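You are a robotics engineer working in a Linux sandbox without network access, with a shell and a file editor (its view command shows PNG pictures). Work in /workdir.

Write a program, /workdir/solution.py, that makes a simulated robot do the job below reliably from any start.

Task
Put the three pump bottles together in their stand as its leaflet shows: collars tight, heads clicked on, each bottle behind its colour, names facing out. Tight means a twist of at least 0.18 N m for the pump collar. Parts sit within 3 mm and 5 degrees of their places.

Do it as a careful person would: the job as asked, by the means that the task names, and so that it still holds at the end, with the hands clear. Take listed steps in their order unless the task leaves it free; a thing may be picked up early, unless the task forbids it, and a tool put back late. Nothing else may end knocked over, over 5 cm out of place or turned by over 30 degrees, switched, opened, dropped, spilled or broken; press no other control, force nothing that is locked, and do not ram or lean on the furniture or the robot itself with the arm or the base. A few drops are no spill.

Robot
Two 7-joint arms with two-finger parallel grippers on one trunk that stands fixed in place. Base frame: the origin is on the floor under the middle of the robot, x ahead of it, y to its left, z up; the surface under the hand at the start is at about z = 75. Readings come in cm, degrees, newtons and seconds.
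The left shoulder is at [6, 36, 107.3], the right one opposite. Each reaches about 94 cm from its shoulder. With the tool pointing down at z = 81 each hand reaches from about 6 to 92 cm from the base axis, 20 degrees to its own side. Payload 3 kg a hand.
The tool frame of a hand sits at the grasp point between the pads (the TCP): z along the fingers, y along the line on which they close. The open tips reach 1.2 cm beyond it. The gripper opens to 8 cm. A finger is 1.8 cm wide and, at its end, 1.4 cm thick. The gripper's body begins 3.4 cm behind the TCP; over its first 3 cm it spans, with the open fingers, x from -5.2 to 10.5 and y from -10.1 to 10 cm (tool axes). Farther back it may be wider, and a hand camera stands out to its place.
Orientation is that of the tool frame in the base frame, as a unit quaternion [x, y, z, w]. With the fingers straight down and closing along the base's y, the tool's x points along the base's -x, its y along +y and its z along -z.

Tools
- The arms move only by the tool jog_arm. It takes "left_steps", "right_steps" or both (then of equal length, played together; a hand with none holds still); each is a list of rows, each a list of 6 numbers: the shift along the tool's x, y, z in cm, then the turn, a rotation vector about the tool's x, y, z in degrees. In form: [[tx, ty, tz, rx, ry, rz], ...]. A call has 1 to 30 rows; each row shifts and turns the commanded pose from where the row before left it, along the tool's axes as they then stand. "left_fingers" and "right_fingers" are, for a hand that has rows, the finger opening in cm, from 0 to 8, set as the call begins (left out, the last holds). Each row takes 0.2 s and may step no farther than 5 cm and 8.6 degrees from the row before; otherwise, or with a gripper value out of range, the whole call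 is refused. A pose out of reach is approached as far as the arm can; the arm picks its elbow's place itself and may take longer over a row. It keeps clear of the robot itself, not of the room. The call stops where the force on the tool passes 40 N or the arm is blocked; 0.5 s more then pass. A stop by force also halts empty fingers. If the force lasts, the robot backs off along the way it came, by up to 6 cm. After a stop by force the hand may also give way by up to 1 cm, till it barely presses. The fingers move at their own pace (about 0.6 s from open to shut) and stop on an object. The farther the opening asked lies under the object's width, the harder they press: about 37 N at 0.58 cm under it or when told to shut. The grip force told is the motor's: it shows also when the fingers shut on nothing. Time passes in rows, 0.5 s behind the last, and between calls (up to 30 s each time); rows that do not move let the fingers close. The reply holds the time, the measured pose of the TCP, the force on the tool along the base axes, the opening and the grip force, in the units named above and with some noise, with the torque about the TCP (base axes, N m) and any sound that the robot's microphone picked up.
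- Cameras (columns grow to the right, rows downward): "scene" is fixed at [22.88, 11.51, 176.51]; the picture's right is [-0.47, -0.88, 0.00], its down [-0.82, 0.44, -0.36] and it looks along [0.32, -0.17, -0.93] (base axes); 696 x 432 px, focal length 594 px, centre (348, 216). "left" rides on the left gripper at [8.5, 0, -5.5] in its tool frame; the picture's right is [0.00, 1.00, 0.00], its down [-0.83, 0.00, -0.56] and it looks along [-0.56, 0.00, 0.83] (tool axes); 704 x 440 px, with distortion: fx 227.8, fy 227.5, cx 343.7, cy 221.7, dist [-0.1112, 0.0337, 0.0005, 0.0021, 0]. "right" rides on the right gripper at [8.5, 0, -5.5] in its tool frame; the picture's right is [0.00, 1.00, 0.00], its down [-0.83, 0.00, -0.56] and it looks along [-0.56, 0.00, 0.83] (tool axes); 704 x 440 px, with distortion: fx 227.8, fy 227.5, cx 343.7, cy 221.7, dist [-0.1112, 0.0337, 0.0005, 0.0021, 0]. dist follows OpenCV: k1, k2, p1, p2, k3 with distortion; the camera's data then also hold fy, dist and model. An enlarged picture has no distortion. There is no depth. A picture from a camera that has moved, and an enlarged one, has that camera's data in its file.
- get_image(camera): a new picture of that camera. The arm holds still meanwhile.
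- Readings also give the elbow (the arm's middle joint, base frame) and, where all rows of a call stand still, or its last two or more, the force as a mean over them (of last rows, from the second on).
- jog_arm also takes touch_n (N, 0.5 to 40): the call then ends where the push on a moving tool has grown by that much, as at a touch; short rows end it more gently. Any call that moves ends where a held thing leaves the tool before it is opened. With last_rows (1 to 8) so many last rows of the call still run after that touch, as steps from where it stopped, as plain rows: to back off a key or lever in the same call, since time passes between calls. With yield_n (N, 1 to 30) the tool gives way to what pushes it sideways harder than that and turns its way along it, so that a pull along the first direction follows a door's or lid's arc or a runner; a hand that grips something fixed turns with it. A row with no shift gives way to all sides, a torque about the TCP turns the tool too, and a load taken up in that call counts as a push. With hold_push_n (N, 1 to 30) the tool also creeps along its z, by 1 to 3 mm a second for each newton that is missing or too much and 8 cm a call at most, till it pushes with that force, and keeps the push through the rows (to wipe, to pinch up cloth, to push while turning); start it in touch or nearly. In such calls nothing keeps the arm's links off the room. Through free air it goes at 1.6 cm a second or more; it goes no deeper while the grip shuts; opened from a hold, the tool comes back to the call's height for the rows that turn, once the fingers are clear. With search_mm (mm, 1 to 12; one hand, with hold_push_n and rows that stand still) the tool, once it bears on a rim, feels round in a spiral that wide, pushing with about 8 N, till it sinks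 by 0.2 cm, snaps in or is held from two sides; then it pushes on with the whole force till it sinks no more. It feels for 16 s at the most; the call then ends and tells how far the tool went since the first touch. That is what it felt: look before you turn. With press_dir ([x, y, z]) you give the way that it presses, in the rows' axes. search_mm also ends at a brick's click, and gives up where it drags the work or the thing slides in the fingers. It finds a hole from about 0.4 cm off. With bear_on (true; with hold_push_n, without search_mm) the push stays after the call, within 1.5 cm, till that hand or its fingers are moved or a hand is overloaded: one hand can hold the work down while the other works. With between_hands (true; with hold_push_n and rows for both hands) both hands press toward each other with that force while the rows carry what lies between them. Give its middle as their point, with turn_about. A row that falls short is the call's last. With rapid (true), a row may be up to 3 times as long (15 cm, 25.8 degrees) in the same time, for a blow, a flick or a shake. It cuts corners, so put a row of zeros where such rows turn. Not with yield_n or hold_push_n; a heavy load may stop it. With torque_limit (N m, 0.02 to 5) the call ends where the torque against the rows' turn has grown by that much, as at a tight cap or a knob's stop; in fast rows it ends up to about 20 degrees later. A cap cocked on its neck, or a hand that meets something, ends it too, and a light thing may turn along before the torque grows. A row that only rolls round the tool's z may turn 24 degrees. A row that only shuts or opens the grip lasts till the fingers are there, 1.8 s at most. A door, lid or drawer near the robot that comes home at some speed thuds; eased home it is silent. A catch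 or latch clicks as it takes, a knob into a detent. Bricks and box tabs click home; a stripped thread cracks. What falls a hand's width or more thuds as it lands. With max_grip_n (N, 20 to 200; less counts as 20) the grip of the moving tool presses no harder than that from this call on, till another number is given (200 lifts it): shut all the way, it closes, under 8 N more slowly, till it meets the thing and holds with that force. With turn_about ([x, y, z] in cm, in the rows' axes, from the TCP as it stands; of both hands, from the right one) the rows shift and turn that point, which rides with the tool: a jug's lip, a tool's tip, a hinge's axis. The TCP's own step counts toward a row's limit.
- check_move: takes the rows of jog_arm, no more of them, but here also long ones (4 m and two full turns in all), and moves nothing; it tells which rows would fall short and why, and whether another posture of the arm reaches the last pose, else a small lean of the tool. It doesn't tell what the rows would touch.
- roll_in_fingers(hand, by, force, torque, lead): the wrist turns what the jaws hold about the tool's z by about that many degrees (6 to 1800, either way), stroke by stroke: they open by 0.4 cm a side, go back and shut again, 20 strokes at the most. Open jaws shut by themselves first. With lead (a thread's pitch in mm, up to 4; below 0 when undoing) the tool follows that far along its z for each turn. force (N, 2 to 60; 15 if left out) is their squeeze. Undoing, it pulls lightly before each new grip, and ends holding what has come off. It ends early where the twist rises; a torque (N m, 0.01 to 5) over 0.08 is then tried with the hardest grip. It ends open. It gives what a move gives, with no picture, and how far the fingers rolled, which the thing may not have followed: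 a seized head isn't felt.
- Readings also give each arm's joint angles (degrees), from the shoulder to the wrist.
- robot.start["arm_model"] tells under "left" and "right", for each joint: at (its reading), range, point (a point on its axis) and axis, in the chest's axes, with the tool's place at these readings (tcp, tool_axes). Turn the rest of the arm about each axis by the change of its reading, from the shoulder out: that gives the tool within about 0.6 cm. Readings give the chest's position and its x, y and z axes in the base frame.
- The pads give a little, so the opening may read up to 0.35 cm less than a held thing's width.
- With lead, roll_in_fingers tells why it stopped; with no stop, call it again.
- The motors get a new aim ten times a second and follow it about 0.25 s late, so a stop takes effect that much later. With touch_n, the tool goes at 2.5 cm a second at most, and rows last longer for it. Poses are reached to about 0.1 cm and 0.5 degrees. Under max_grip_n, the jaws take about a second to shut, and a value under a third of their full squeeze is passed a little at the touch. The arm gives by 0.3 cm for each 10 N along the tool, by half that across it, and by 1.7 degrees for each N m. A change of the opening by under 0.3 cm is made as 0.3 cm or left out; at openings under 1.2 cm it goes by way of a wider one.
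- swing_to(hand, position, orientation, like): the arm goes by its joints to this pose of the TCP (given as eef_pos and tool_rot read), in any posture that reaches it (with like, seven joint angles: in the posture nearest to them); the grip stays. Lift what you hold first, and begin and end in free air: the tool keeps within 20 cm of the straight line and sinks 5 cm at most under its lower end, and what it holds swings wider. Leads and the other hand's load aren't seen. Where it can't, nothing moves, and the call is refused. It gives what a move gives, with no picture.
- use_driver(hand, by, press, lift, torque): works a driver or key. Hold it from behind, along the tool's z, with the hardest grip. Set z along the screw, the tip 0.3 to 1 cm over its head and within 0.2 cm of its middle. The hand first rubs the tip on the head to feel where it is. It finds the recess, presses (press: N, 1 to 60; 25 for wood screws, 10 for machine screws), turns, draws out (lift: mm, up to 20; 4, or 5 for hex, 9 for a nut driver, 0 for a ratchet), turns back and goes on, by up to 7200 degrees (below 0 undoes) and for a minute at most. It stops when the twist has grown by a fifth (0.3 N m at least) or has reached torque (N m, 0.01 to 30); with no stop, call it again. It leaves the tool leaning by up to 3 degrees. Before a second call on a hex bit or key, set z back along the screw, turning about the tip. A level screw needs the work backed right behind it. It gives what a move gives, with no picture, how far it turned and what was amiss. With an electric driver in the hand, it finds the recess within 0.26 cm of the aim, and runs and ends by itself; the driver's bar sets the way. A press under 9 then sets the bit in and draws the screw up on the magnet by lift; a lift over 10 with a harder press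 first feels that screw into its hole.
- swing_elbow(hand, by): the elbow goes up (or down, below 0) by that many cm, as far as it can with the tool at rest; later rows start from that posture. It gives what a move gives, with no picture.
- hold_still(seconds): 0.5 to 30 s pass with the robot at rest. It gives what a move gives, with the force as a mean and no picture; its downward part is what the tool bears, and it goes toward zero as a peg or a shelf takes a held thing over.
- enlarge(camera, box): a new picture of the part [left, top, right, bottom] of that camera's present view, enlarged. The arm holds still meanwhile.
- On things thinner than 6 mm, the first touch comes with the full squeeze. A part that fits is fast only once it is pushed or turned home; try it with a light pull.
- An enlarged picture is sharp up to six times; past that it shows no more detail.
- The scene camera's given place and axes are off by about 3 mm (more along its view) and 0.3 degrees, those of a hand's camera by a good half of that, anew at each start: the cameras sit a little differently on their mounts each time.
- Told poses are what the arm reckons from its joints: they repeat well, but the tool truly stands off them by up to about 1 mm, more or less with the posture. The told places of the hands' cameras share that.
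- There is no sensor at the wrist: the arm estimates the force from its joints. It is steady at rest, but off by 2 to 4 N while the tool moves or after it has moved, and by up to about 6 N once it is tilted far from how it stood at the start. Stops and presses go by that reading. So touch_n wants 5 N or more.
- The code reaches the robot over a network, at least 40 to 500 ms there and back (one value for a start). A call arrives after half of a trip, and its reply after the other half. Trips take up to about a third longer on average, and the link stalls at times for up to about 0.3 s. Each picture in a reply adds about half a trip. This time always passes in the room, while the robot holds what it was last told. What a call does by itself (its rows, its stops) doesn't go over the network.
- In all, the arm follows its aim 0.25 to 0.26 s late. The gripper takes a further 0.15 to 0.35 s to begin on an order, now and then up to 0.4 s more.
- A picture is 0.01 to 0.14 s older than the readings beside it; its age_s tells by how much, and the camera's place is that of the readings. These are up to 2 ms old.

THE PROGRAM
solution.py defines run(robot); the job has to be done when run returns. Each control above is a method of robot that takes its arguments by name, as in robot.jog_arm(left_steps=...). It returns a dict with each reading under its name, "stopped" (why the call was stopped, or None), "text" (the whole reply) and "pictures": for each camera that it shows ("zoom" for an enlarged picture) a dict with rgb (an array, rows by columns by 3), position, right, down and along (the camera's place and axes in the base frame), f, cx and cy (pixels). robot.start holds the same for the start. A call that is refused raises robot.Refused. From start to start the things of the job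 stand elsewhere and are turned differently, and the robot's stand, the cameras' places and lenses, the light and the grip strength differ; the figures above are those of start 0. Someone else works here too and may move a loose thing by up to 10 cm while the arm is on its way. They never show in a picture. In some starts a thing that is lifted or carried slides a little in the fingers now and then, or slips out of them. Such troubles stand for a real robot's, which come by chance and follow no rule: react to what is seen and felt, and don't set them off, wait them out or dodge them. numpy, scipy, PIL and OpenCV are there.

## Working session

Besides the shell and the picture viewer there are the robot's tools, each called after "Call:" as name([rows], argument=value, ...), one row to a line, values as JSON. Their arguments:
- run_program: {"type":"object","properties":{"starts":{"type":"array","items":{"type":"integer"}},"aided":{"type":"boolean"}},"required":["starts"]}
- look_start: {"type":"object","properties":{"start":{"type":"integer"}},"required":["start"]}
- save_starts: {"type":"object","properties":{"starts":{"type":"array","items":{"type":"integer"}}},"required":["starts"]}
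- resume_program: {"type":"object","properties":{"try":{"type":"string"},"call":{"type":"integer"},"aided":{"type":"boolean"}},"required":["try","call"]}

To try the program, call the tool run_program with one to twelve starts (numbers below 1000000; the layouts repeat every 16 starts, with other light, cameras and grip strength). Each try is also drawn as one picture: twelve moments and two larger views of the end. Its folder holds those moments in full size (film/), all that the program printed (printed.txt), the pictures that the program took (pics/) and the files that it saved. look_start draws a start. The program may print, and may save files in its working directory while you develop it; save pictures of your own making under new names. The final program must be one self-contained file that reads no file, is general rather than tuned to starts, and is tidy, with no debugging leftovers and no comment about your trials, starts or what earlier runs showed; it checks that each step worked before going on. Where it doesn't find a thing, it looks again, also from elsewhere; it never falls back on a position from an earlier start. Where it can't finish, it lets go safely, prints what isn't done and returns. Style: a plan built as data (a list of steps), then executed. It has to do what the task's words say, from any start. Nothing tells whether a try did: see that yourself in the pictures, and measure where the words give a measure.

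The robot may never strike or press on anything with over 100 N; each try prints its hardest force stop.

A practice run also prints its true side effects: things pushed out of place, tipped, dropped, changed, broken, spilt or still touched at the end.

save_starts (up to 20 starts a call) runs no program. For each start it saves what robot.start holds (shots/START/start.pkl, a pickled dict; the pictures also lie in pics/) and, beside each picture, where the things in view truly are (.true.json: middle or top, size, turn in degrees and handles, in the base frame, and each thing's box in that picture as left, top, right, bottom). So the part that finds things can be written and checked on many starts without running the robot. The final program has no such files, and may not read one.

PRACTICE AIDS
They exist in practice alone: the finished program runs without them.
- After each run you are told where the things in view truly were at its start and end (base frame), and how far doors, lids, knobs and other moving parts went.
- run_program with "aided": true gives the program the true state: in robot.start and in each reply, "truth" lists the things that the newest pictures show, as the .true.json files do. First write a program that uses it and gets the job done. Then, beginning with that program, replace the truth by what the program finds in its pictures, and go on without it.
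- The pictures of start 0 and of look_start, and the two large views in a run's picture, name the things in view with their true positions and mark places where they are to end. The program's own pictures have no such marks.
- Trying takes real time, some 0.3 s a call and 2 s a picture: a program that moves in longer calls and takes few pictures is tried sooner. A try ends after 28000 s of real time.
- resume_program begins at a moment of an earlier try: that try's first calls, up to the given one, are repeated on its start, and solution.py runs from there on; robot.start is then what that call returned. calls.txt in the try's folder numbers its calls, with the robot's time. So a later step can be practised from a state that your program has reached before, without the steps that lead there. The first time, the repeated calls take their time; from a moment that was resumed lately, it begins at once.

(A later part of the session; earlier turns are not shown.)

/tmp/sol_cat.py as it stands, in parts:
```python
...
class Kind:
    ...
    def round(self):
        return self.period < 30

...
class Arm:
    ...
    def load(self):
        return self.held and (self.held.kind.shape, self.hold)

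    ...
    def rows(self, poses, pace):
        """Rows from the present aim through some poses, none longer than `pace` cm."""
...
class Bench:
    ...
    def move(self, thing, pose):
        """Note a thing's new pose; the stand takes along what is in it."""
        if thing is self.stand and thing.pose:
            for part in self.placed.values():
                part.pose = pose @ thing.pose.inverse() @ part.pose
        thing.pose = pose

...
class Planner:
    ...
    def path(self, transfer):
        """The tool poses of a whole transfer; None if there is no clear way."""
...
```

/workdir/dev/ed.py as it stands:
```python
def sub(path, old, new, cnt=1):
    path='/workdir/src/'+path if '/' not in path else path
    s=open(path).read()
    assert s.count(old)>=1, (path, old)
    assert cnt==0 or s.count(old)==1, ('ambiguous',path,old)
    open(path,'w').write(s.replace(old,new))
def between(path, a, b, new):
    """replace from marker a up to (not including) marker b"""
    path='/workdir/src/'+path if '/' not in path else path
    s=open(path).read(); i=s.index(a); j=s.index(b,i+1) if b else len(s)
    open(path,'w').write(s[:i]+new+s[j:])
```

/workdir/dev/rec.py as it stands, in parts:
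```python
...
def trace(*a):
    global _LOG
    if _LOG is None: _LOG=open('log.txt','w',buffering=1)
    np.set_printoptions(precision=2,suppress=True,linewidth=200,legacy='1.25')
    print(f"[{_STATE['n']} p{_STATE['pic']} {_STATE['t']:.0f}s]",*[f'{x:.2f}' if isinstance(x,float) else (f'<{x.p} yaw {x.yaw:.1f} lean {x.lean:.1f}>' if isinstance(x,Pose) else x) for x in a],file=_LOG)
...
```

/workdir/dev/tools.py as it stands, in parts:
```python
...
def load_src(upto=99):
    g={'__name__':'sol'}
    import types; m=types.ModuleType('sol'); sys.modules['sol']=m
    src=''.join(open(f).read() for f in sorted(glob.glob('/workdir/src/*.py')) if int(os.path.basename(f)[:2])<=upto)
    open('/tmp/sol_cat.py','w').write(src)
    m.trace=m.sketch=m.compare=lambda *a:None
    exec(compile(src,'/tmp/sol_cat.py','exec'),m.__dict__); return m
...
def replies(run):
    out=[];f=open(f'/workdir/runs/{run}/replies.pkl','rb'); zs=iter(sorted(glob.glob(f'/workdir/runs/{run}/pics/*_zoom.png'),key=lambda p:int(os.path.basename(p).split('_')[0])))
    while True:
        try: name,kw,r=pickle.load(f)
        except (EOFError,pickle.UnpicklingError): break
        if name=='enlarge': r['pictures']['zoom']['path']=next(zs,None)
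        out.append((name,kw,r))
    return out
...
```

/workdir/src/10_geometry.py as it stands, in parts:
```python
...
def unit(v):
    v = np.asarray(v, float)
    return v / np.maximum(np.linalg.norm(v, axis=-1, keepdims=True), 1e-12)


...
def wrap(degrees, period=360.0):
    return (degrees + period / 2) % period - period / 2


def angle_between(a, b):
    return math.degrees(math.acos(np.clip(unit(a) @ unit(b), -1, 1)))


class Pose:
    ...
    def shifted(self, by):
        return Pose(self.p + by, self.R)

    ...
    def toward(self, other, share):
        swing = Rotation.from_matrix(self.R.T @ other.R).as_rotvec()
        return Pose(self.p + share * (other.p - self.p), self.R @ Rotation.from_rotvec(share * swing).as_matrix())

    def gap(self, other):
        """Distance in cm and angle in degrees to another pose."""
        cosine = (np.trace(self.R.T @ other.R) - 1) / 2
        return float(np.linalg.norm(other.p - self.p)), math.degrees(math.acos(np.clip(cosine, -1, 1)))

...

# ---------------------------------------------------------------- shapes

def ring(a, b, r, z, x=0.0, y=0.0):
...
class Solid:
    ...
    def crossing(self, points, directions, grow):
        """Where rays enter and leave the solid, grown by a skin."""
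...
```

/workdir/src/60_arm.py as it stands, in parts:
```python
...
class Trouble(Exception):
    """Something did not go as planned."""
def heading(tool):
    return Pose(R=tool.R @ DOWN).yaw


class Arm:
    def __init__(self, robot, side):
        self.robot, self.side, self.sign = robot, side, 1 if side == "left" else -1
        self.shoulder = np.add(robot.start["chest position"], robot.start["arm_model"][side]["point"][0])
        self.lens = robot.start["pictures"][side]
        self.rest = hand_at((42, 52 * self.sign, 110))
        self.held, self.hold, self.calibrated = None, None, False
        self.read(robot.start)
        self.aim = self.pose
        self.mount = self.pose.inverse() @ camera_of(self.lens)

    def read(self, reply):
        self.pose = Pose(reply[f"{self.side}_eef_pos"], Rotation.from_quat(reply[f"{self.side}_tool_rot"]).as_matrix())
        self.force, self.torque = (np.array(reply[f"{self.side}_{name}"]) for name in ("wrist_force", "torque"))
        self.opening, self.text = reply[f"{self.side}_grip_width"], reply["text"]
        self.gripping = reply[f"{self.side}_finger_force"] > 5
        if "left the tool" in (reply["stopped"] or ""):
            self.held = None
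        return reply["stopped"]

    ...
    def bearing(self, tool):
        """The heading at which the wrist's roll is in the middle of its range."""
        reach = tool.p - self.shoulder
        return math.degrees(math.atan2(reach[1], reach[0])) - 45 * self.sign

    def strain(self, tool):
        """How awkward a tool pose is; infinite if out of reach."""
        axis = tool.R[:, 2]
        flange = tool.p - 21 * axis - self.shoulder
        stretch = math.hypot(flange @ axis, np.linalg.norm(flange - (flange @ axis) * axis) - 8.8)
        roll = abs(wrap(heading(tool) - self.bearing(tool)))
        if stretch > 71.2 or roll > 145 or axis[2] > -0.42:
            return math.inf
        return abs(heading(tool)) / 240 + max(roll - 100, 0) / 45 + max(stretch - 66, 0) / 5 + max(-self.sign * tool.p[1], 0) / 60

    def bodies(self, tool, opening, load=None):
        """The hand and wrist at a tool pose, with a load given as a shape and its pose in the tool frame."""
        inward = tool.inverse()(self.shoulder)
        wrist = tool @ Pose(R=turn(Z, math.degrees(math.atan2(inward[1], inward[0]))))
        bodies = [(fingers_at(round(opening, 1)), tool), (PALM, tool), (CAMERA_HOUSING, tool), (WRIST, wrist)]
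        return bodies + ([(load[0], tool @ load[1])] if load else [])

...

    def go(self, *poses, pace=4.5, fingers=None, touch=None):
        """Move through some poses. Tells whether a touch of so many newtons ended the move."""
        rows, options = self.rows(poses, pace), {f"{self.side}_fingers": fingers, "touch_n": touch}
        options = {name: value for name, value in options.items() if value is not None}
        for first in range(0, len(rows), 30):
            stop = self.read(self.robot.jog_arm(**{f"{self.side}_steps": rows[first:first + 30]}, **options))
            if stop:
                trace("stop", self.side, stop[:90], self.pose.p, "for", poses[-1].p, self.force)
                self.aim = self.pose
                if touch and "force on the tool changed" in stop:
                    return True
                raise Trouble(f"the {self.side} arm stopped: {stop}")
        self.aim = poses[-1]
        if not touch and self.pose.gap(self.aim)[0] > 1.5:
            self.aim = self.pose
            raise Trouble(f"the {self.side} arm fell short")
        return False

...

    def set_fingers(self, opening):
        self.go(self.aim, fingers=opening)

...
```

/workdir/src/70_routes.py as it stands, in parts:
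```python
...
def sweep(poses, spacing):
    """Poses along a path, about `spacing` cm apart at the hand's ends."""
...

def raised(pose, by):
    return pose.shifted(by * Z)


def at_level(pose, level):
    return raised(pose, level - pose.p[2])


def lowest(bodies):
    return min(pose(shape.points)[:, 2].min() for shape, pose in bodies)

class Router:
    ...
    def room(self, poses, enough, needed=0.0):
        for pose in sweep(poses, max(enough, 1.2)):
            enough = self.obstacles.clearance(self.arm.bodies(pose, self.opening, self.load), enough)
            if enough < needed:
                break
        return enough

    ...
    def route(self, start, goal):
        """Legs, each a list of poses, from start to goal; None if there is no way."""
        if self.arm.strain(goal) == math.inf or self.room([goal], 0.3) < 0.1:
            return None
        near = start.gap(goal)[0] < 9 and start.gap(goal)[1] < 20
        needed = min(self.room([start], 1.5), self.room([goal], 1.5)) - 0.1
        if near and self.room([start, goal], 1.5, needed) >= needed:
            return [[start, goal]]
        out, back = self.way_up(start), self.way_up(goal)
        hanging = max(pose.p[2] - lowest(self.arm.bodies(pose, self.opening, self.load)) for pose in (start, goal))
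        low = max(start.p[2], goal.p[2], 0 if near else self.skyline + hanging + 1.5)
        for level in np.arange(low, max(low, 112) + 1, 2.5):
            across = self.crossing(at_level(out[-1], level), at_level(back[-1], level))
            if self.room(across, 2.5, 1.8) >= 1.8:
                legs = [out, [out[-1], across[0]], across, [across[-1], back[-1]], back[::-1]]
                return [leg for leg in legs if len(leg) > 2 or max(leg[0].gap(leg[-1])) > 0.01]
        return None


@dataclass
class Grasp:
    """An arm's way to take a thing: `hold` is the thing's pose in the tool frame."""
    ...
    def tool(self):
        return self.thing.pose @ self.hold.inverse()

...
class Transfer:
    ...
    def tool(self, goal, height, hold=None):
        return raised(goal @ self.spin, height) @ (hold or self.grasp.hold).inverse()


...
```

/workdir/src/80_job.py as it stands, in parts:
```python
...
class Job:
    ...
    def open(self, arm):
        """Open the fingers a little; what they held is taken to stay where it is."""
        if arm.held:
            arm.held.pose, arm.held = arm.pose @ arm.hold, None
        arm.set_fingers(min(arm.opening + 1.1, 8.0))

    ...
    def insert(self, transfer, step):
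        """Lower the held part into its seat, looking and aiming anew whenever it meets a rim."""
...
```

```bash
cd /workdir; cat > dev/lag.py <<'E'
import sys,pickle,numpy as np
from scipy.spatial.transform import Rotation as Rot
np.set_printoptions(precision=2,suppress=True,linewidth=200)
for run in sys.argv[1:]:
    h=open(f'/workdir/runs/{run}/replies.pkl','rb'); n=-1; aim={}; gaps=[]; prev={'left':0,'right':0}
    while True:
        try: name,kw,r=pickle.load(h)
        except Exception: break
        n+=1
        if 'left_eef_pos' not in r: continue
        for s in ('left','right'):
            p=np.array(r[s+'_eef_pos']); R=Rot.from_quat(r[s+'_tool_rot']).as_matrix()
            if name=='start' or (name!='jog_arm' and kw.get('hand')==s): aim[s]=(p,R); continue
            if name=='jog_arm' and s+'_steps' in kw:
                a,A=aim[s]
                for row in kw[s+'_steps']:
                    a=a+A@np.array(row[:3]); A=A@Rot.from_rotvec(row[3:],degrees=True).as_matrix()
                aim[s]=(a,A)
                g=np.linalg.norm(a-p); ang=np.degrees(Rot.from_matrix(A.T@R).magnitude())
                if r['stopped']: aim[s]=(p,R); continue
                oor='out of reach' in r['text']
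                gaps.append((g,ang,np.linalg.norm(kw[s+'_steps'][-1][:3])))
                if (g>0.35 and prev[s]<0.35) or oor: print(run,n,s,'gap %.2f %.1f'%(g,ang),'OOR' if oor else '',p,'last row %.1f'%gaps[-1][2],'F',np.array(r[s+'_wrist_force']),'q',np.array(r[s+'_joint angles']).round())
                prev[s]=g
                if g>1.5: aim[s]=(p,R); prev[s]=0
    G=np.array(gaps)
    for lo,hi in((0,.01),(.01,1.5),(1.5,3.2),(3.2,6)):
        m=(G[:,2]>=lo)&(G[:,2]<hi); print(lo,hi,m.sum(),np.percentile(G[m,0],[50,80,95]),np.percentile(G[m,1],[50,80,95]))
E
python3 dev/lag.py 021_start32 021_start33 021_start34 | cut -c1-200 | head -70
```

```text
021_start32 169 right gap 0.35 0.3  [ 63.37  -1.46 103.73] last row 0.7 F [0.  0.2 0.5] q [21. 23. 13. 92. -7. 65. 35.]
021_start32 172 right gap 0.41 0.4  [ 63.34  -1.48 102.61] last row 0.0 F [0.6 0.5 1.1] q [21. 24. 13. 93. -7. 63. 36.]
021_start32 175 right gap 0.47 0.5  [63.35 -1.65 91.14] last row 0.4 F [-1.9  0.2  1.2] q [21. 31. 11. 99. -9. 50. 37.]
021_start32 202 right gap 0.36 0.4  [ 69.43  -8.79 106.71] last row 2.8 F [-1.6 -1.9 -0.1] q [13. 26. 13. 83. -7. 71. 28.]
021_start32 212 right gap 0.40 0.5  [ 63.41  -8.94 102.57] last row 0.0 F [-0.9  0.1 -0.1] q [ 13.  18.  14. 103.  -6.  60.  29.]
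021_start32 377 right gap 0.41 0.5  [51.94  2.31 78.9 ] last row 0.5 F [ 0.3 -1.5  0. ] q [ 18.  37.  21. 114. -24.  33.  56.]
021_start32 382 right gap 0.38 0.8  [51.85  2.67 79.03] last row 0.0 F [-0.7 -0.5 -0.3] q [ 19.  37.  21. 114. -23.  33.  56.]
021_start32 394 right gap 0.38 0.3  [ 63.6  -16.64  93.79] last row 0.0 F [-1.   0.8  1.2] q [ -2.  21.  22. 112. -10.  50.  25.]
021_start32 401 right gap 0.36 0.7  [ 69.69 -16.57  94.77] last row 3.1 F [0.2 0.  1.3] q [ -2.  30.  22.  98. -13.  55.  25.]
021_start32 471 right gap 0.44 0.9  [ 65.98   4.98 104.17] last row 4.4 F [ 0.5 -1.4  1.8] q [ 16.  38.  26.  72. -17.  75.  43.]
021_start32 643 right gap 0.35 0.4  [ 50.25 -45.97 104.46] last row 3.4 F [ 2.3 -0.7  0.5] q [-21.  -3.   9. 123.  -3.  79. -10.]
021_start32 680 left gap 23.59 79.6 OOR [42.82 15.73 98.95] last row 2.0 F [ 2.1 -1.   1.6] q [  14.    0.   25.  130.  157.  -33. -115.]
021_start32 718 right gap 0.37 0.5  [ 49.26 -54.91 104.49] last row 1.1 F [0.7 0.3 0.6] q [-39.  -0.  12. 121.   8.  78.  21.]
021_start32 797 right gap 0.37 0.6  [ 49.27 -55.   104.45] last row 1.1 F [-0.6 -0.3  0.5] q [-45.  -0.  19. 120.   8.  79.  21.]
021_start32 816 right gap 0.36 0.6  [59.33  4.87 93.18] last row 3.1 F [1.4 0.6 0.1] q [ -1.  40.  47.  96. -33.  60.  57.]
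021_start32 843 left gap 0.37 0.3  [59.6   5.18 94.68] last row 0.0 F [1.4 1.1 8.8] q [-85. -74.  90. 105.  74.  86.  -4.]
0 0.01 246 [0.12 0.29 0.4 ] [0.33 0.46 0.63]
0.01 1.5 125 [0.12 0.27 0.37] [0.33 0.48 0.62]
1.5 3.2 159 [0.12 0.24 0.36] [0.33 0.45 0.62]
3.2 6 110 [0.16 0.24 0.3 ] [0.38 0.51 0.66]
021_start33 11 left gap 1.33 0.4 OOR [ 65.3   -2.87 111.97] last row 4.0 F [-2.3  1.9 -1.1] q [ 27.  53.  13.  29.  -2. 111.  35.]
021_start33 61 left gap 0.45 0.4  [73.65 -1.68 93.03] last row 0.0 F [-3.9  2.7 21. ] q [ 23.  44.  10.  79. -20.  47.  43.]
021_start33 132 right gap 2.64 0.3 OOR [ 75.66  -3.61 110.04] last row 4.4 F [-0.4  1.1 -1.1] q [22. 56. 10. 28. -8. 97. 26.]
021_start33 144 left gap 0.52 0.7 OOR [ 65.85  -3.53 110.01] last row 4.3 F [ 1.5 -1.7 -1.7] q [ 25.  53.  18.  33.  -5. 108.  36.]
021_start33 157 left gap 16.56 93.9 OOR [ 74.23  10.38 104.31] last row 1.4 F [-2.1 -1.2 -0.3] q [ 12.  60.  14.  28.   2. 107.  45.]
021_start33 187 left gap 0.88 0.3 OOR [ 61.15  -5.15 109.91] last row 4.4 F [ 1.  -0.1 -0.6] q [ 27.  57.  18.  25.   0. 118.  40.]
021_start33 192 left gap 14.82 86.1 OOR [ 74.01  12.22 104.28] last row 1.4 F [-1.1 -1.1 -0.6] q [ 13.  61.  12.  26.   1. 110.  36.]
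021_start33 223 left gap 0.96 0.5 OOR [ 61.13  -5.07 109.96] last row 4.4 F [-2.2 -0.4 -0.4] q [ 25.  54.  21.  32.  -2. 115.  40.]
021_start33 228 left gap 14.14 82.7 OOR [ 73.85  12.91 104.31] last row 1.4 F [-2.6 -1.1 -1.9] q [ 12.  59.  14.  30.  -1. 109.  33.]
021_start33 258 left gap 0.90 0.7 OOR [ 61.23  -5.11 109.87] last row 4.4 F [1.1 0.2 0.1] q [ 26.  56.  22.  27.  -3. 118.  40.]
021_start33 263 left gap 14.24 82.5 OOR [ 74.02  12.8  104.34] last row 1.4 F [-2.  -0.7  0.6] q [ 11.  62.  17.  25.  -4. 111.  33.]
021_start33 264 left gap 4.78 0.0 OOR [ 73.81  12.96 105.23] last row 2.8 F [-0.7 -0.7 -1. ] q [ 12.  61.  16.  24.  -4. 112.  33.]
0 0.01 35 [0.18 1.32 1.35] [0.25 0.41 0.79]
0.01 1.5 23 [ 0.24  1.3  14.76] [ 0.33  0.43 85.79]
1.5 3.2 49 [0.19 0.96 1.31] [0.29 0.35 0.5 ]
3.2 6 73 [0.18 0.55 1.33] [0.31 0.43 0.55]
021_start34 215 right gap 0.38 0.3  [58.22  3.41 90.98] last row 0.4 F [1.2 0.1 5.7] q [ 26.  29.  12. 103.  -9.  48.  43.]
021_start34 249 right gap 0.37 0.4  [ 58.38  -4.06 103.79] last row 0.8 F [1.2 0.3 1.3] q [ 18.  13.  14. 107.  -4.  60.  35.]
021_start34 253 right gap 0.37 0.3  [ 58.38  -4.04 102.63] last row 0.0 F [1.1 0.6 0.2] q [ 18.  14.  14. 108.  -5.  58.  35.]
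021_start34 255 right gap 0.51 0.4  [58.35 -4.18 91.2 ] last row 0.4 F [0.5 1.4 1. ] q [ 19.  23.  13. 114.  -8.  44.  37.]
021_start34 282 right gap 0.36 0.4  [ 64.45 -11.5  106.9 ] last row 0.0 F [ 0.  -0.5 -1.1] q [ 11.  15.  13. 100.  -4.  65.  26.]
021_start34 337 left gap 0.39 0.5  [64.55  3.29 97.88] last row 2.9 F [-1.9  1.2 -0.4] q [18. 26. 13. 97. -7. 57. 34.]
021_start34 346 left gap 0.37 0.4  [58.62  3.38 93.85] last row 0.0 F [-0.6 -0.6  0.9] q [ 18.  22.  14. 110.  -6.  50.  35.]
021_start34 349 left gap 0.39 0.4  [58.59  3.39 91.92] last row 0.2 F [-2.7  1.5  3.3] q [ 19.  23.  14. 111.  -6.  47.  36.]
021_start34 377 left gap 0.44 0.3  [64.61 -4.26 97.96] last row 2.9 F [-1.7  3.   1.2] q [23. 34. 14. 84. -9. 62. 39.]
021_start34 388 left gap 0.37 0.4  [58.43 -4.08 93.96] last row 0.0 F [-0.9 -0.4  0. ] q [ 24.  28.  15. 100.  -8.  52.  42.]
021_start34 530 right gap 0.36 0.2  [ 42.04 -52.17 109.99] last row 4.3 F [0.5 0.6 1.1] q [ -3. -30. -19. 142. -10.  66. -16.]
021_start34 571 right gap 0.38 0.3  [ 59.36 -40.12 104.36] last row 1.4 F [ 1.3  2.  -0.7] q [ -1.   3.   2. 118. -20.  67. -59.]
021_start34 644 right gap 0.36 0.8  [ 62.21  10.28 104.27] last row 4.2 F [0.9 0.6 0.9] q [ 28.  36.  17.  72. -10.  73.  45.]
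021_start34 652 right gap 0.37 0.8  [ 42.01 -52.28 109.97] last row 4.3 F [-0.8 -1.2  1.3] q [ -4. -30. -18. 142. -10.  66. -16.]
021_start34 719 right gap 0.50 0.9  [ 62.33  10.29 104.13] last row 4.2 F [ 0.3  1.3 -0.2] q [30. 36. 14. 72. -8. 74. 44.]
021_start34 793 right gap 0.58 0.6  [ 62.36  10.17 104.15] last row 4.2 F [ 1.7 -0.7  0.1] q [33. 35.  8. 72. -5. 72. 42.]
021_start34 902 right gap 0.41 0.6  [ 42.01 -52.49 109.92] last row 0.0 F [ 0.3 -0.5  0.4] q [  4. -31. -25. 142. -14.  67. -13.]
0 0.01 295 [0.12 0.25 0.42] [0.31 0.44 0.59]
0.01 1.5 122 [0.12 0.24 0.41] [0.3  0.4  0.47]
1.5 3.2 154 [0.14 0.26 0.43] [0.31 0.39 0.59]
3.2 6 114 [0.17 0.27 0.39] [0.34 0.59 0.78]
```

```bash
cd /workdir; python3 dev/calls.py 021_start32 429 443 piston chamber stand spring | cut -c1-260; python3 dev/calls.py 021_start34 826 860 piston chamber stand spring | grep -E ' T |STOP' | cut -c1-260; grep -h "inserted piston" runs/0{20,21}*/log.txt | cut -c1-150; grep -h -i "piston" runs/01[4-7]*/log.txt | head -20 | cut -c1-200
```

```text
429 508s jog_ l 1   [63.63 -1.64 97.12] ax [-0.  0.] F [ 1.  -2.3  0.9] w 0.72   
431 509s jog_ l 2   [63.64 -1.68 95.83] ax [-0.  0.] F [ 0.7 -0.9  1.4] w 0.72   piston [63.7, -1.7, 94.2] y-146 t0
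432 510s jog_ l 3   [63.66 -1.68 94.62] ax [0. 0.] F [-0.1 -0.5  2.7] w 0.72   piston [63.7, -1.7, 93.0] y-146 t0
433 511s jog_ l 2   [63.61 -1.75 94.74] ax [-0.01  0.01] F [ 0.6 -1.2  1.7] w 0.72   
434 512s jog_ l 2   [63.59 -1.63 94.7 ] ax [-0.01  0.  ] F [1.4 0.4 0.7] w 0.72   
435 514s jog_ l 6 T [63.61 -1.62 93.69] ax [-0.  0.] F [ 0.9 -0.4  1. ] w 0.72 STOP  piston [63.6, -1.6, 92.1] y-146 t0
436 516s jog_ l 5   [63.62 -1.53 97.46] ax [-0.  0.] F [ 1.4 -0.1 -0.1] w 0.72   chamber [63.7, -1.6, 88.0] y-90 t0 | spring [63.7, -1.7, 91.6] y1 t0 | piston [63.6, -1.6, 95.8] y-146 t0
437 517s jog_ l 3   [69.47 -1.69 99.13] ax [-0.01  0.  ] F [-2.   0.   5.5] w 0.72   chamber [66.5, -1.7, 90.3] y-90 t26 | spring [64.2, -16.5, 88.0] y170 t3 | chamber [64.0, -8.9, 84.4] y-90 t3 | spring [68.1, -1.6, 93.5] y-4 t26 | piston [69.3, -1.7, 97.5] y
438 518s jog_ l 1   [69.48 -1.7  99.13] ax [-0.01  0.  ] F [-1.8 -0.3  5.5] w 0.72   
440 519s jog_ l 3   [63.51 -1.62 97.51] ax [-0.  0.] F [ 0.2 -0.7  1.5] w 0.72   chamber [62.9, -1.6, 87.9] y-90 t2 | spring [63.5, -16.5, 87.9] y170 t0 | chamber [63.6, -8.9, 84.3] y-90 t0 | spring [63.2, -1.6, 91.5] y-4 t2 | piston [63.4, -1.6, 95.9] y-145 t
441 520s jog_ l 1   [63.51 -1.63 97.5 ] ax [-0.  0.] F [ 0.5 -0.6  1.8] w 0.72   
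443 523s jog_ l 11   [40.53 17.78 97.54] ax [0.09 0.  ] F [ 0.8 -1.4  0.1] w 0.72   chamber [59.8, 5.0, 84.3] y-176 t0 | spring [68.4, -6.9, 87.9] y-165 t0 | piston [55.0, 7.5, 78.3] y-76 t0 | chamber [64.1, -1.0, 84.3] y-57 t0 | spring [59.7, 5.1, 87.9] y-151
829 1154s jog_ l 6 T [56.16 10.95 93.96] ax [ 0. -0.] F [-0.3  0.3  0.9] w 0.72 STOP  chamber [56.2, 11.0, 84.4] y148 t0 | piston [56.2, 11.0, 92.4] y-12 t0
840 1167s jog_ l 6 T [56.17 10.85 93.86] ax [ 0. -0.] F [-0.2  1.1  0.4] w 0.72 STOP  piston [56.2, 10.9, 92.3] y-12 t0 | spring [56.3, 11.0, 88.0] y116 t0
851 1180s jog_ l 6 T [56.34 10.68 93.92] ax [ 0.03 -0.01] F [-1.1  0.7  0.8] w 0.72 STOP  piston [56.3, 10.7, 92.4] y-12 t3
[435 p80 514s] inserted piston height 0.46 end 0.00 [ 0.9 -0.4  1. ] [vs truth [-0.01 -0.02 -0.08] yaw -56 tilt 0]
[556 p115 670s] inserted piston height 0.63 end 0.00 [ 1.4 -0.3  0.5] [vs truth [ 0.02  0.02 -0.11] yaw 65 tilt 2]
[569 p117 682s] inserted piston height 0.61 end 0.00 [ 0.2 -0.8  1.9] [vs truth [ 0.07  0.04 -0.14] yaw 65 tilt 2]
[580 p119 692s] inserted piston height 1.03 end 0.00 [ 0.9 -0.7  2.5] [vs truth [ 0.43 -0.03 -0.17] yaw 64 tilt 15]
[594 p121 705s] inserted piston height 1.17 end 0.00 [ 3.4 -1.4  3.5] [vs truth [ 0.36  0.04 -0.14] yaw 64 tilt 13]
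[605 p123 715s] inserted piston height 1.17 end 0.00 [ 2.2 -0.8  1.4] [vs truth [ 0.34  0.07 -0.14] yaw 64 tilt 11]
[615 p125 724s] inserted piston height 1.19 end 0.00 [ 1.5 -2.6  2.1] [vs truth [ 0.28 -0.01 -0.11] yaw 63 tilt 9]
[759 p165 924s] inserted piston height 0.75 end 0.00 [ 0.7 -2.3  1.8] [vs truth [-0.16  0.04  0.1 ] yaw 62 tilt 0]
[848 p189 1044s] inserted piston height 1.74 end 0.00 [0.5 0.4 3.3] [vs truth [-0.08 -0.05 -0.01] yaw 64 tilt 0]
[486 p86 651s] inserted piston height 0.35 end 0.00 [-1.1  0.7  0.1] [vs truth [0.03 0.02 0.02] yaw 187 tilt 1]
[609 p121 838s] inserted piston height 0.60 end 0.00 [-1.9 -0.1  1.4] [vs truth [-0.05  0.03 -0.06] yaw 213 tilt 0]
[683 p138 946s] inserted piston height 0.57 end 0.00 [-1.3  0.6  0.8] [vs truth [-0.05 -0.01 -0.02] yaw 214 tilt 2]
[754 p155 1051s] inserted piston height 0.61 end 0.00 [-0.8  0.   0.1] [vs truth [ 0.02 -0.01 -0.02] yaw 74 tilt 0]
[829 p172 1154s] inserted piston height 0.85 end 0.00 [-0.3  0.3  0.9] [vs truth [-0.   -0.05 -0.04] yaw 78 tilt 0]
[840 p174 1167s] inserted piston height 0.78 end 0.00 [-0.2  1.1  0.4] [vs truth [ 0.01 -0.05 -0.04] yaw 78 tilt 0]
[851 p176 1180s] inserted piston height 0.84 end 0.00 [-1.1  0.7  0.8] [vs truth [ 0.05 -0.04 -0.11] yaw 78 tilt 3]
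[864 p178 1195s] inserted piston height 1.13 end 0.00 [-1.3  0.8  1. ] [vs truth [-0.01  0.02 -0.1 ] yaw 79 tilt 3]
[874 p180 1207s] inserted piston height 0.86 end 0.00 [-0.4  0.2  0.2] [vs truth [ 0.02 -0.06 -0.08] yaw 78 tilt 3]
[888 p182 1222s] inserted piston height 0.81 end 0.00 [-2.4  1.2  2.1] [vs truth [ 0.02 -0.03 -0.07] yaw 78 tilt 3]
```

```bash
cd /workdir; python3 - <<'E'
import sys; sys.path.insert(0,'dev')
from tools import *
import pickle
for run in ['021_start32','021_start34','021_start36']:
    h=open(f'runs/{run}/replies.pkl','rb'); n=-1; rows=[]
    while True:
        try: name,kw,r=pickle.load(h)
        except Exception: break
        n+=1
        if name=='start' and run=='021_start32':
            print({k:np.round(v,2).tolist() for k,v in r['arm_model']['left'].items()})
        if name=='jog_arm':
            s='left' if 'left_steps' in kw else 'right'
            rows.append([n,s=='left',*r[s+'_elbow'],*r[s+'_joint angles'],*r[s+'_eef_pos']])
    A=np.array(rows,float)
    print(run,'elbow z pct',np.percentile(A[:,4],[0,1,5,50]),'q min',A[:,5:12].min(0).round(),'max',A[:,5:12].max(0).round())
    odd=A[(np.abs(A[:,5])>60)|(np.abs(A[:,9])>70)]
    for a in odd[::max(1,len(odd)//8)]: print(a.round())
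    rest=A[(np.abs(np.abs(A[:,13])-52)<1)&(A[:,14]>109)]
    for a in rest[::3]: print('rest',a.round())
E
```

```text
Traceback (most recent call last):
  File "<stdin>", line 11, in <module>
numpy._core._exceptions._UFuncOutputCastingError: Cannot cast ufunc 'multiply' output from dtype('float64') to dtype('bool') with casting rule 'same_kind'
```

```bash
cd /workdir; python3 - <<'E'
import sys; sys.path.insert(0,'dev')
from tools import *
import pickle
for run in ['021_start32','021_start34','021_start36']:
    h=open(f'runs/{run}/replies.pkl','rb'); n=-1; rows=[]
    while True:
        try: name,kw,r=pickle.load(h)
        except Exception: break
        n+=1
        if name=='start' and run=='021_start32':
            print(r['arm_model']['left'])
        if name=='jog_arm':
            s='left' if 'left_steps' in kw else 'right'
            rows.append([n,s=='left',*r[s+'_elbow'],*r[s+'_joint angles'],*r[s+'_eef_pos']])
    A=np.array(rows,float)
    print(run,'elbow z pct',np.percentile(A[:,4],[0,1,5,50]),'q min',A[:,5:12].min(0).round(),'max',A[:,5:12].max(0).round())
    odd=A[(np.abs(A[:,5])>60)|(np.abs(A[:,9])>70)]
    for a in odd[::max(1,len(odd)//6)]: print(a.round())
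    rest=A[(np.abs(np.abs(A[:,13])-52)<1)&(A[:,14]>109)]
    for a in rest[::4]: print('rest',a.round())
E
```

```text
{'at': [7.49, -16.56, 9.24, 138.32, 3.09, 58.09, 14.7], 'range': [[-164.0, 164.0], [-99.0, 99.0], [-164.0, 164.0], [6.0, 174.0], [-164.0, 164.0], [-33.0, 179.0], [-209.0, 119.0]], 'point': [[6.0, 36.0, 0.0], [6.0, 36.0, 0.0], [-2.93, 37.17, 30.29], [4.64, 34.84, 32.61], [40.26, 25.03, 19.3], [40.26, 25.03, 19.3], [48.77, 22.79, 8.59]], 'axis': [[0.0, 0.0, -1.0], [0.1303, 0.9915, 0.0], [0.2825, -0.0371, -0.9585], [0.2812, 0.9586, 0.0458], [-0.8209, 0.2156, 0.5288], [0.254, 0.9672, 0.0], [0.0002, 0.0, 1.0]], 'slides': [False, False, False, False, False, False, False], 'tcp': [48.77, 22.79, -1.41], 'tool_axes': [[-1.0, 0.0002, 0.0002], [0.0002, 1.0, 0.0], [-0.0002, 0.0, -1.0]]}
021_start32 elbow z pct [109.2   111.66  116.282 132.71 ] q min [-110.  -81.  -19.   33.  -70.  -33. -115.] max [ 37.  57. 129. 167. 157. 117.  99.]
[615.   1.  20.  28. 136.  29.  14.   2. 126. -70.  24.  99.  59.   5.  94.]
[ 680.    1.   13.   31.  139.   14.    0.   25.  130.  157.  -33. -115.   43.   16.   99.]
[ 727.    1.   20.   18.  130. -106.  -39.  106.  101.   19.   76.  -75.   65.   27.  104.]
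[753.   1.   3.   6. 120. -69. -64.  96. 122.  71.  42.  -2.  59.   5.  97.]
[780.   1.   9.  17. 134. -80. -44.  47. 141.  32.  75. -52.  42.  52. 110.]
[836.   1.  18.   7. 117. -97. -72.  90.  91.  72.  90.  -2.  66.   6.  99.]
[861.   1.   3.   4. 112. -71. -78. 103. 123.  86.  77. -12.  48.   5.  80.]
rest [  9.   0.  -3. -37. 139.  -7. -30. -15. 140.  -8.  69. -17.  42. -52. 112.]
rest [137.   1.  -3.  38. 138.  -2. -30. -19. 143. -10.  67. -15.  42.  52. 110.]
rest [367.   1.  -2.  35. 139. -16. -29.  -6. 143.  -4.  66. -20.  42.  52. 110.]
rest [500.   1.   0.  30. 139. -36. -29.  11. 142.   6.  66. -29.  42.  52. 110.]
rest [702.   1.   6.  21. 136. -69. -37.  39. 141.  24.  71. -44.  42.  52. 110.]
rest [811.   1.  13.  14. 130. -91. -54.  54. 140.  41.  82. -60.  42.  52. 110.]
021_start34 elbow z pct [116.9   123.512 127.509 134.71 ] q min [-142.  -61.  -25.   60.  -44.  -27. -125.] max [ 35.  67. 149. 166. 116. 106.  77.]
[533.   1.  10.  14. 131. -79. -36. 112. 153. 100.  20. -56.  46.  27.  83.]
[600.   1.   7.  24. 138. -52. -21.  73. 142.  70.  39. -91.  53.  16.  99.]
[680.   1.  11.  21. 136. -78. -20. 110. 141.  17.   9.  20.  56.  11.  95.]
[750.   1.  14.  23. 136. -93. -19. 117. 122.  22.  51.  11.  56.  11.  97.]
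[814.   1.  11.  17. 133. -90. -24. 146. 142.  37.  22.  23.  36.   1.  80.]
[ 854.    1.   17.   19.  133. -102.  -28.  120.  110.   29.   56.    5.   62.   11.   99.]
[896.   1.   6.  15. 133. -74. -28. 132. 143.  46.  22.  19.  36.   1.  81.]
rest [  9.   0.  -3. -38. 138.  -3. -31. -18. 140. -10.  70. -16.  42. -52. 112.]
rest [135.   1.  -2.  36. 139. -13. -29. -10. 143.  -5.  66. -20.  42.  52. 110.]
rest [512.   1.  -3.  36. 139. -12. -29. -11. 143.  -6.  66. -19.  42.  52. 110.]
rest [634.   1.   8.  19. 135. -76. -40.  44. 141.  29.  73. -49.  42.  52. 110.]
rest [ 783.    1.   -6.   58.  128. -134.   58.  125.  140.  -44.   85.   14.   42.   52.  110.]
021_start36 elbow z pct [111.68  113.612 116.159 126.76 ] q min [-10. -47. -56.  24. -35.   9. -80.] max [ 58.  68.  14. 144.  46. 119.  73.]
rest [  9.   0.  -3. -37. 139.  -7. -30. -15. 140.  -8.  69. -17.  42. -52. 112.]
rest [104.   1.  -4.  40. 138.   3. -31. -24. 143. -13.  67. -13.  42.  52. 110.]
rest [325.   0.  23. -33. 135.  33.  22. -56.  93.  10.  93. -25.  60. -51. 110.]
rest [374.   1.  -6.  51. 133.  33. -46. -48. 142. -33.  76.   5.  42.  52. 110.]
rest [446.   1.  -4.  41. 138.   7. -32. -27. 142. -15.  68. -11.  42.  52. 110.]
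```

```bash
cd /workdir; cat dev/ed.py; cat > /tmp/e1.py <<'E'
from ed import *
f='src/60_arm.py'
sub(f,'''        self.read(robot.start)
        self.aim = self.pose
''','''        self.read(robot.start)
        self.aim, self.usual_joints = self.pose, self.joints
''')
sub(f,'''        self.force, self.torque = (np.array(reply[f"{self.side}_{name}"]) for name in ("wrist_force", "torque"))
''','''        self.force, self.torque, self.joints = (np.array(reply[f"{self.side}_{name}"]) for name in ("wrist_force", "torque", "joint angles"))
''')
between(f,'    def strain(self, tool):','    def bodies(self','''    def wrist(self, tool):
        """Where the middle of the wrist is, seen from the shoulder."""
        axis = tool.R[:, 2]
        flange = tool.p - 21 * axis - self.shoulder
        return flange - 8.8 * unit(flange - (flange @ axis) * axis)

    def strain(self, tool):
        """How awkward a tool pose is; infinite if out of reach."""
        wrist, axis = self.wrist(tool), tool.R[:, 2]
        stretch, roll = np.linalg.norm(wrist), abs(wrap(heading(tool) - self.bearing(tool)))
        if stretch > 71 or stretch < 18 or roll > 145 or axis[2] > -0.42:
            return math.inf
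        outward = unit(wrist * (1, 1, 0))
        forearm = angle_between(wrist, -Z) - math.degrees(math.acos((stretch ** 2 + 476) / (78.6 * stretch))) - 12
        bend = forearm - math.degrees(math.atan2(axis @ outward, -axis[2]))
        straight = max(20 - math.hypot(max(bend, 0), angle_between(axis, np.cross(Z, outward)) - 90), -bend, 0)
        return (abs(heading(tool)) / 240 + max(roll - 100, 0) / 45 + max(stretch - 66, 0) / 5 + straight / 15
                + max(-self.sign * tool.p[1], 0) / 60)

''')
between(f,'    def go(self','    def set_fingers','''    def jog(self, poses, pace, **options):
        """Send the rows through some poses. Tells whether a touch that was asked for ended them."""
        rows = self.rows(poses, pace)
        options = {name: value for name, value in options.items() if value is not None}
        for first in range(0, len(rows), 30):
            stop = self.read(self.robot.jog_arm(**{f"{self.side}_steps": rows[first:first + 30]}, **options))
            if stop:
                trace("stop", self.side, stop[:90], self.pose.p, "for", poses[-1].p, self.force)
                self.aim = self.pose
                if "force on the tool changed" in stop:
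                    return True
                raise Trouble(f"the {self.side} arm stopped: {stop}")
        self.aim = poses[-1]
        return False

    def go(self, *poses, pace=4.5, fingers=None, touch=None):
        """Move through some poses. Tells whether a touch of so many newtons ended the move."""
        touched = self.jog(poses, pace, touch_n=touch, **{f"{self.side}_fingers": fingers})
        distance, angle = self.pose.gap(self.aim)
        if distance > 0.5 or angle > 2 or "out of reach" in self.text:
            trace("short", self.side, self.pose.p, "for", self.aim.p, angle, self.joints)
            self.aim = self.pose
            if distance > 2 or angle > 8:
                raise Trouble(f"the {self.side} arm fell short")
        return touched

    def settle(self, goal, point=(0, 0, 0), pace=1.0):
        """Bring the tool to a pose, and a point that rides with it to within the arm's play. Tells whether nothing held it back."""
        idle = self.force
        self.go(goal, goal, pace=pace)
        for _ in range(4):
            miss = goal(point) - self.pose(point)
            if np.linalg.norm(self.force - idle) > 9:
                return False
            if np.linalg.norm(miss[:2]) < 0.035 and abs(miss[2]) < 0.07 and self.pose.gap(goal)[1] < 0.6:
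                break
            self.aim = self.pose.toward(goal, 0.25)
            self.go(goal, goal)
        trace("settled", _, goal(point) - self.pose(point), self.pose.gap(goal)[1])
        return self.pose.gap(goal)[0] < 0.3

    def press(self, stride, most):
        """Push straight down stride by stride, up to a force. Yields the force after each stride."""
        start, idle = self.pose, self.force[2]
        for _ in range(30):
            pose = self.aim.shifted(0.5 * (start.p - self.pose.p) * (1, 1, 0) - stride * Z)
            self.jog([pose] * 3, 1.0)
            trace("press", self.pose.p, self.force, "snap" in self.text)
            yield self.force[2] - idle
            if self.force[2] - idle > most:
                return

    def ease(self, force):
        """Take back the give of a push with so many newtons."""
        self.aim = raised(self.pose, -0.03 * force)
        self.jog([raised(self.pose, -0.05)], 0.2)

    def limber_up(self):
        """Go back to the usual posture, if the elbow or the wrist has wandered from it."""
        if np.abs(self.joints - self.usual_joints)[[0, 2, 4]].max() > 50:
            with suppress(self.robot.Refused):
                self.read(self.robot.swing_to(hand=self.side, position=self.rest.p.tolist(), like=self.usual_joints.tolist(),
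                                              orientation=Rotation.from_matrix(self.rest.R).as_quat().tolist()))
                trace("swung", self.side, self.pose, self.joints)
                self.aim = self.pose

''')
f='src/70_routes.py'
sub(f,'''def raised(pose, by):
    return pose.shifted(by * Z)


def at_level(pose, level):
    return raised(pose, level - pose.p[2])


''','')
sub('src/10_geometry.py','''# ---------------------------------------------------------------- shapes
''','''def raised(pose, by):
    return pose.shifted(by * Z)


def at_level(pose, level):
    return raised(pose, level - pose.p[2])


# ---------------------------------------------------------------- shapes
''')
between(f,'        low = max(start.p[2], goal.p[2], 0 if near','@dataclass\nclass Grasp','''        safe = max(min(start.p[2], goal.p[2]), 0 if near else self.skyline + hanging + 1.5)
        for level in [*np.arange(safe, 114, 2.0), *np.arange(safe - 2, min(start.p[2], goal.p[2]) - 2, -2.0)]:
            across = self.crossing(*(at_level(pose, max(level, pose.p[2])) for pose in (out[-1], back[-1])))
            ahead = [pose for pose in sweep(across, 6) if pose.gap(start)[0] > 3]
            if all(self.arm.strain(pose) < math.inf for pose in ahead) and self.room(across, 2.5, 1.8) >= 1.8:
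                legs = [out, [out[-1], across[0]], across, [across[-1], back[-1]], back[::-1]]
                return [leg for leg in legs if len(leg) > 2 or max(leg[0].gap(leg[-1])) > 0.01]
        return None


''')
E
PYTHONPATH=dev python3 /tmp/e1.py; python3 - <<'E'
import sys; sys.path.insert(0,'/workdir/dev')
from tools import *
import pickle,math
S=load_src(70)
class R: pass
h=open('/workdir/runs/021_start32/replies.pkl','rb'); name,kw,st=pickle.load(h)
for s in ('left','right'): st['pictures'][s]['rgb']=np.zeros((440,704,3))
r=R(); r.start=st
arms={s:S.Arm(r,s) for s in ('left','right')}
n=0
while True:
    try: name,kw,q=pickle.load(h)
    except Exception: break
    n+=1
    if name=='jog_arm' and n%37==0:
        s='left' if 'left_steps' in kw else 'right'; a=arms[s]; a.read(q); tool=a.pose
        wrist,axis=a.wrist(tool),tool.R[:,2]; stretch=np.linalg.norm(wrist); outward=S.unit(wrist*(1,1,0))
        forearm = S.angle_between(wrist, -S.Z) - math.degrees(math.acos((stretch ** 2 + 476) / (78.6 * stretch))) - 12
        bend = forearm - math.degrees(math.atan2(axis @ outward, -axis[2]))
        print(n,s,tool.p,axis.round(2),'stretch %.0f bend %.0f strain %.2f'%(stretch,bend,a.strain(tool)),a.joints.round())
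E
```

```text
def sub(path, old, new, cnt=1):
    path='/workdir/src/'+path if '/' not in path else path
    s=open(path).read()
    assert s.count(old)>=1, (path, old)
    assert cnt==0 or s.count(old)==1, ('ambiguous',path,old)
    open(path,'w').write(s.replace(old,new))
def between(path, a, b, new):
    """replace from marker a up to (not including) marker b"""
    path='/workdir/src/'+path if '/' not in path else path
    s=open(path).read(); i=s.index(a); j=s.index(b,i+1) if b else len(s)
    open(path,'w').write(s[:i]+new+s[j:])
74 left [65.94 16.82 91.2 ] [ 0. -0. -1.] stretch 54 bend 46 strain 0.02 [  9.  25.   9. 109.  -5.  46.  25.]
111 left [65.27 26.63 91.74] [ 0.26  0.03 -0.97] stretch 46 bend 23 strain 0.03 [  5.  16.   4. 127. -13.  23.  27.]
148 right [ 71.78 -26.33  93.09] [-0.01  0.   -1.  ] stretch 58 bend 53 strain 0.00 [ 3. 29.  6. 99. -3. 52. 10.]
222 right [63.49 -8.94 93.24] [-0. -0. -1.] stretch 55 bend 50 strain 0.00 [ 14.  24.  13. 107.  -7.  50.  30.]
259 right [ 63.17 -16.53  93.38] [-0. -0. -1.] stretch 52 bend 47 strain 0.00 [  6.  20.  14. 114.  -6.  47.  23.]
296 left [ 46.86  22.31 110.03] [-0.  0. -1.] stretch 42 bend 65 strain 0.06 [  0. -22.  16. 137.   7.  65.  28.]
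333 left [66.57 16.37 83.39] [-0.  0. -1.] stretch 55 bend 39 strain 0.00 [  1.  36.  18. 107. -17.  40.  29.]
370 right [55.4   2.43 85.72] [-0. -0. -1.] stretch 54 bend 41 strain 0.04 [ 15.  33.  24. 110. -20.  42.  51.]
407 right [ 63.64 -16.49 109.98] [-0.01 -0.   -1.  ] stretch 57 bend 70 strain 0.00 [ -4.  11.  25. 102.  -5.  69.  22.]
444 left [40.53 17.69 83.07] [ 0.09  0.   -1.  ] stretch 29 bend 11 strain 0.58 [ -8.   6.  31. 159. -26.  12.  48.]
481 left [ 45.21  17.1  110.07] [-0.52  0.04 -0.85] stretch 53 bend 99 strain 0.02 [-15.  -2.  36. 114.  10.  98.  16.]
518 right [ 49.33 -54.93 110.24] [-0.22  0.26 -0.94] stretch 52 bend 87 strain 0.21 [-26.  -3.  -0. 115.   8.  86.  22.]
555 left [58.86  4.88 94.76] [ 0.47  0.04 -0.88] stretch 45 bend 15 strain 0.02 [ 23.  14.   8. 125. -48.  24.  77.]
592 left [58.52  4.94 94.78] [ 0.54  0.07 -0.84] stretch 44 bend 10 strain 0.02 [ 27.  14.   4. 126. -58.  24.  88.]
666 left [41.46 17.79 81.15] [ 0.67  0.01 -0.75] stretch 25 bend -47 strain 3.14 [-42. -79. 120. 154. 136.  29. -34.]
703 right [ 59.71 -14.04 110.13] [-0.26 -0.   -0.96] stretch 60 bend 87 strain 0.00 [-7. 16. 32. 94. -2. 87. 25.]
740 left [54.5   8.13 80.02] [ 0.35 -0.35 -0.87] stretch 40 bend -18 strain 1.38 [-84. -55. 119. 129. 116.  41. -93.]
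777 left [ 50.38  28.01 104.2 ] [-0.34 -0.   -0.94] stretch 48 bend 79 strain 0.00 [-84. -42.  80. 121.  36.  92. -22.]
814 right [65.34  4.98 94.66] [-0.01 -0.   -1.  ] stretch 64 bend 61 strain 0.08 [  3.  48.  45.  80. -34.  67.  52.]
851 left [65.5   5.61 98.55] [-0. -0. -1.] stretch 59 bend 59 strain 0.02 [-97. -72.  90.  91.  72.  89.  -2.]
```

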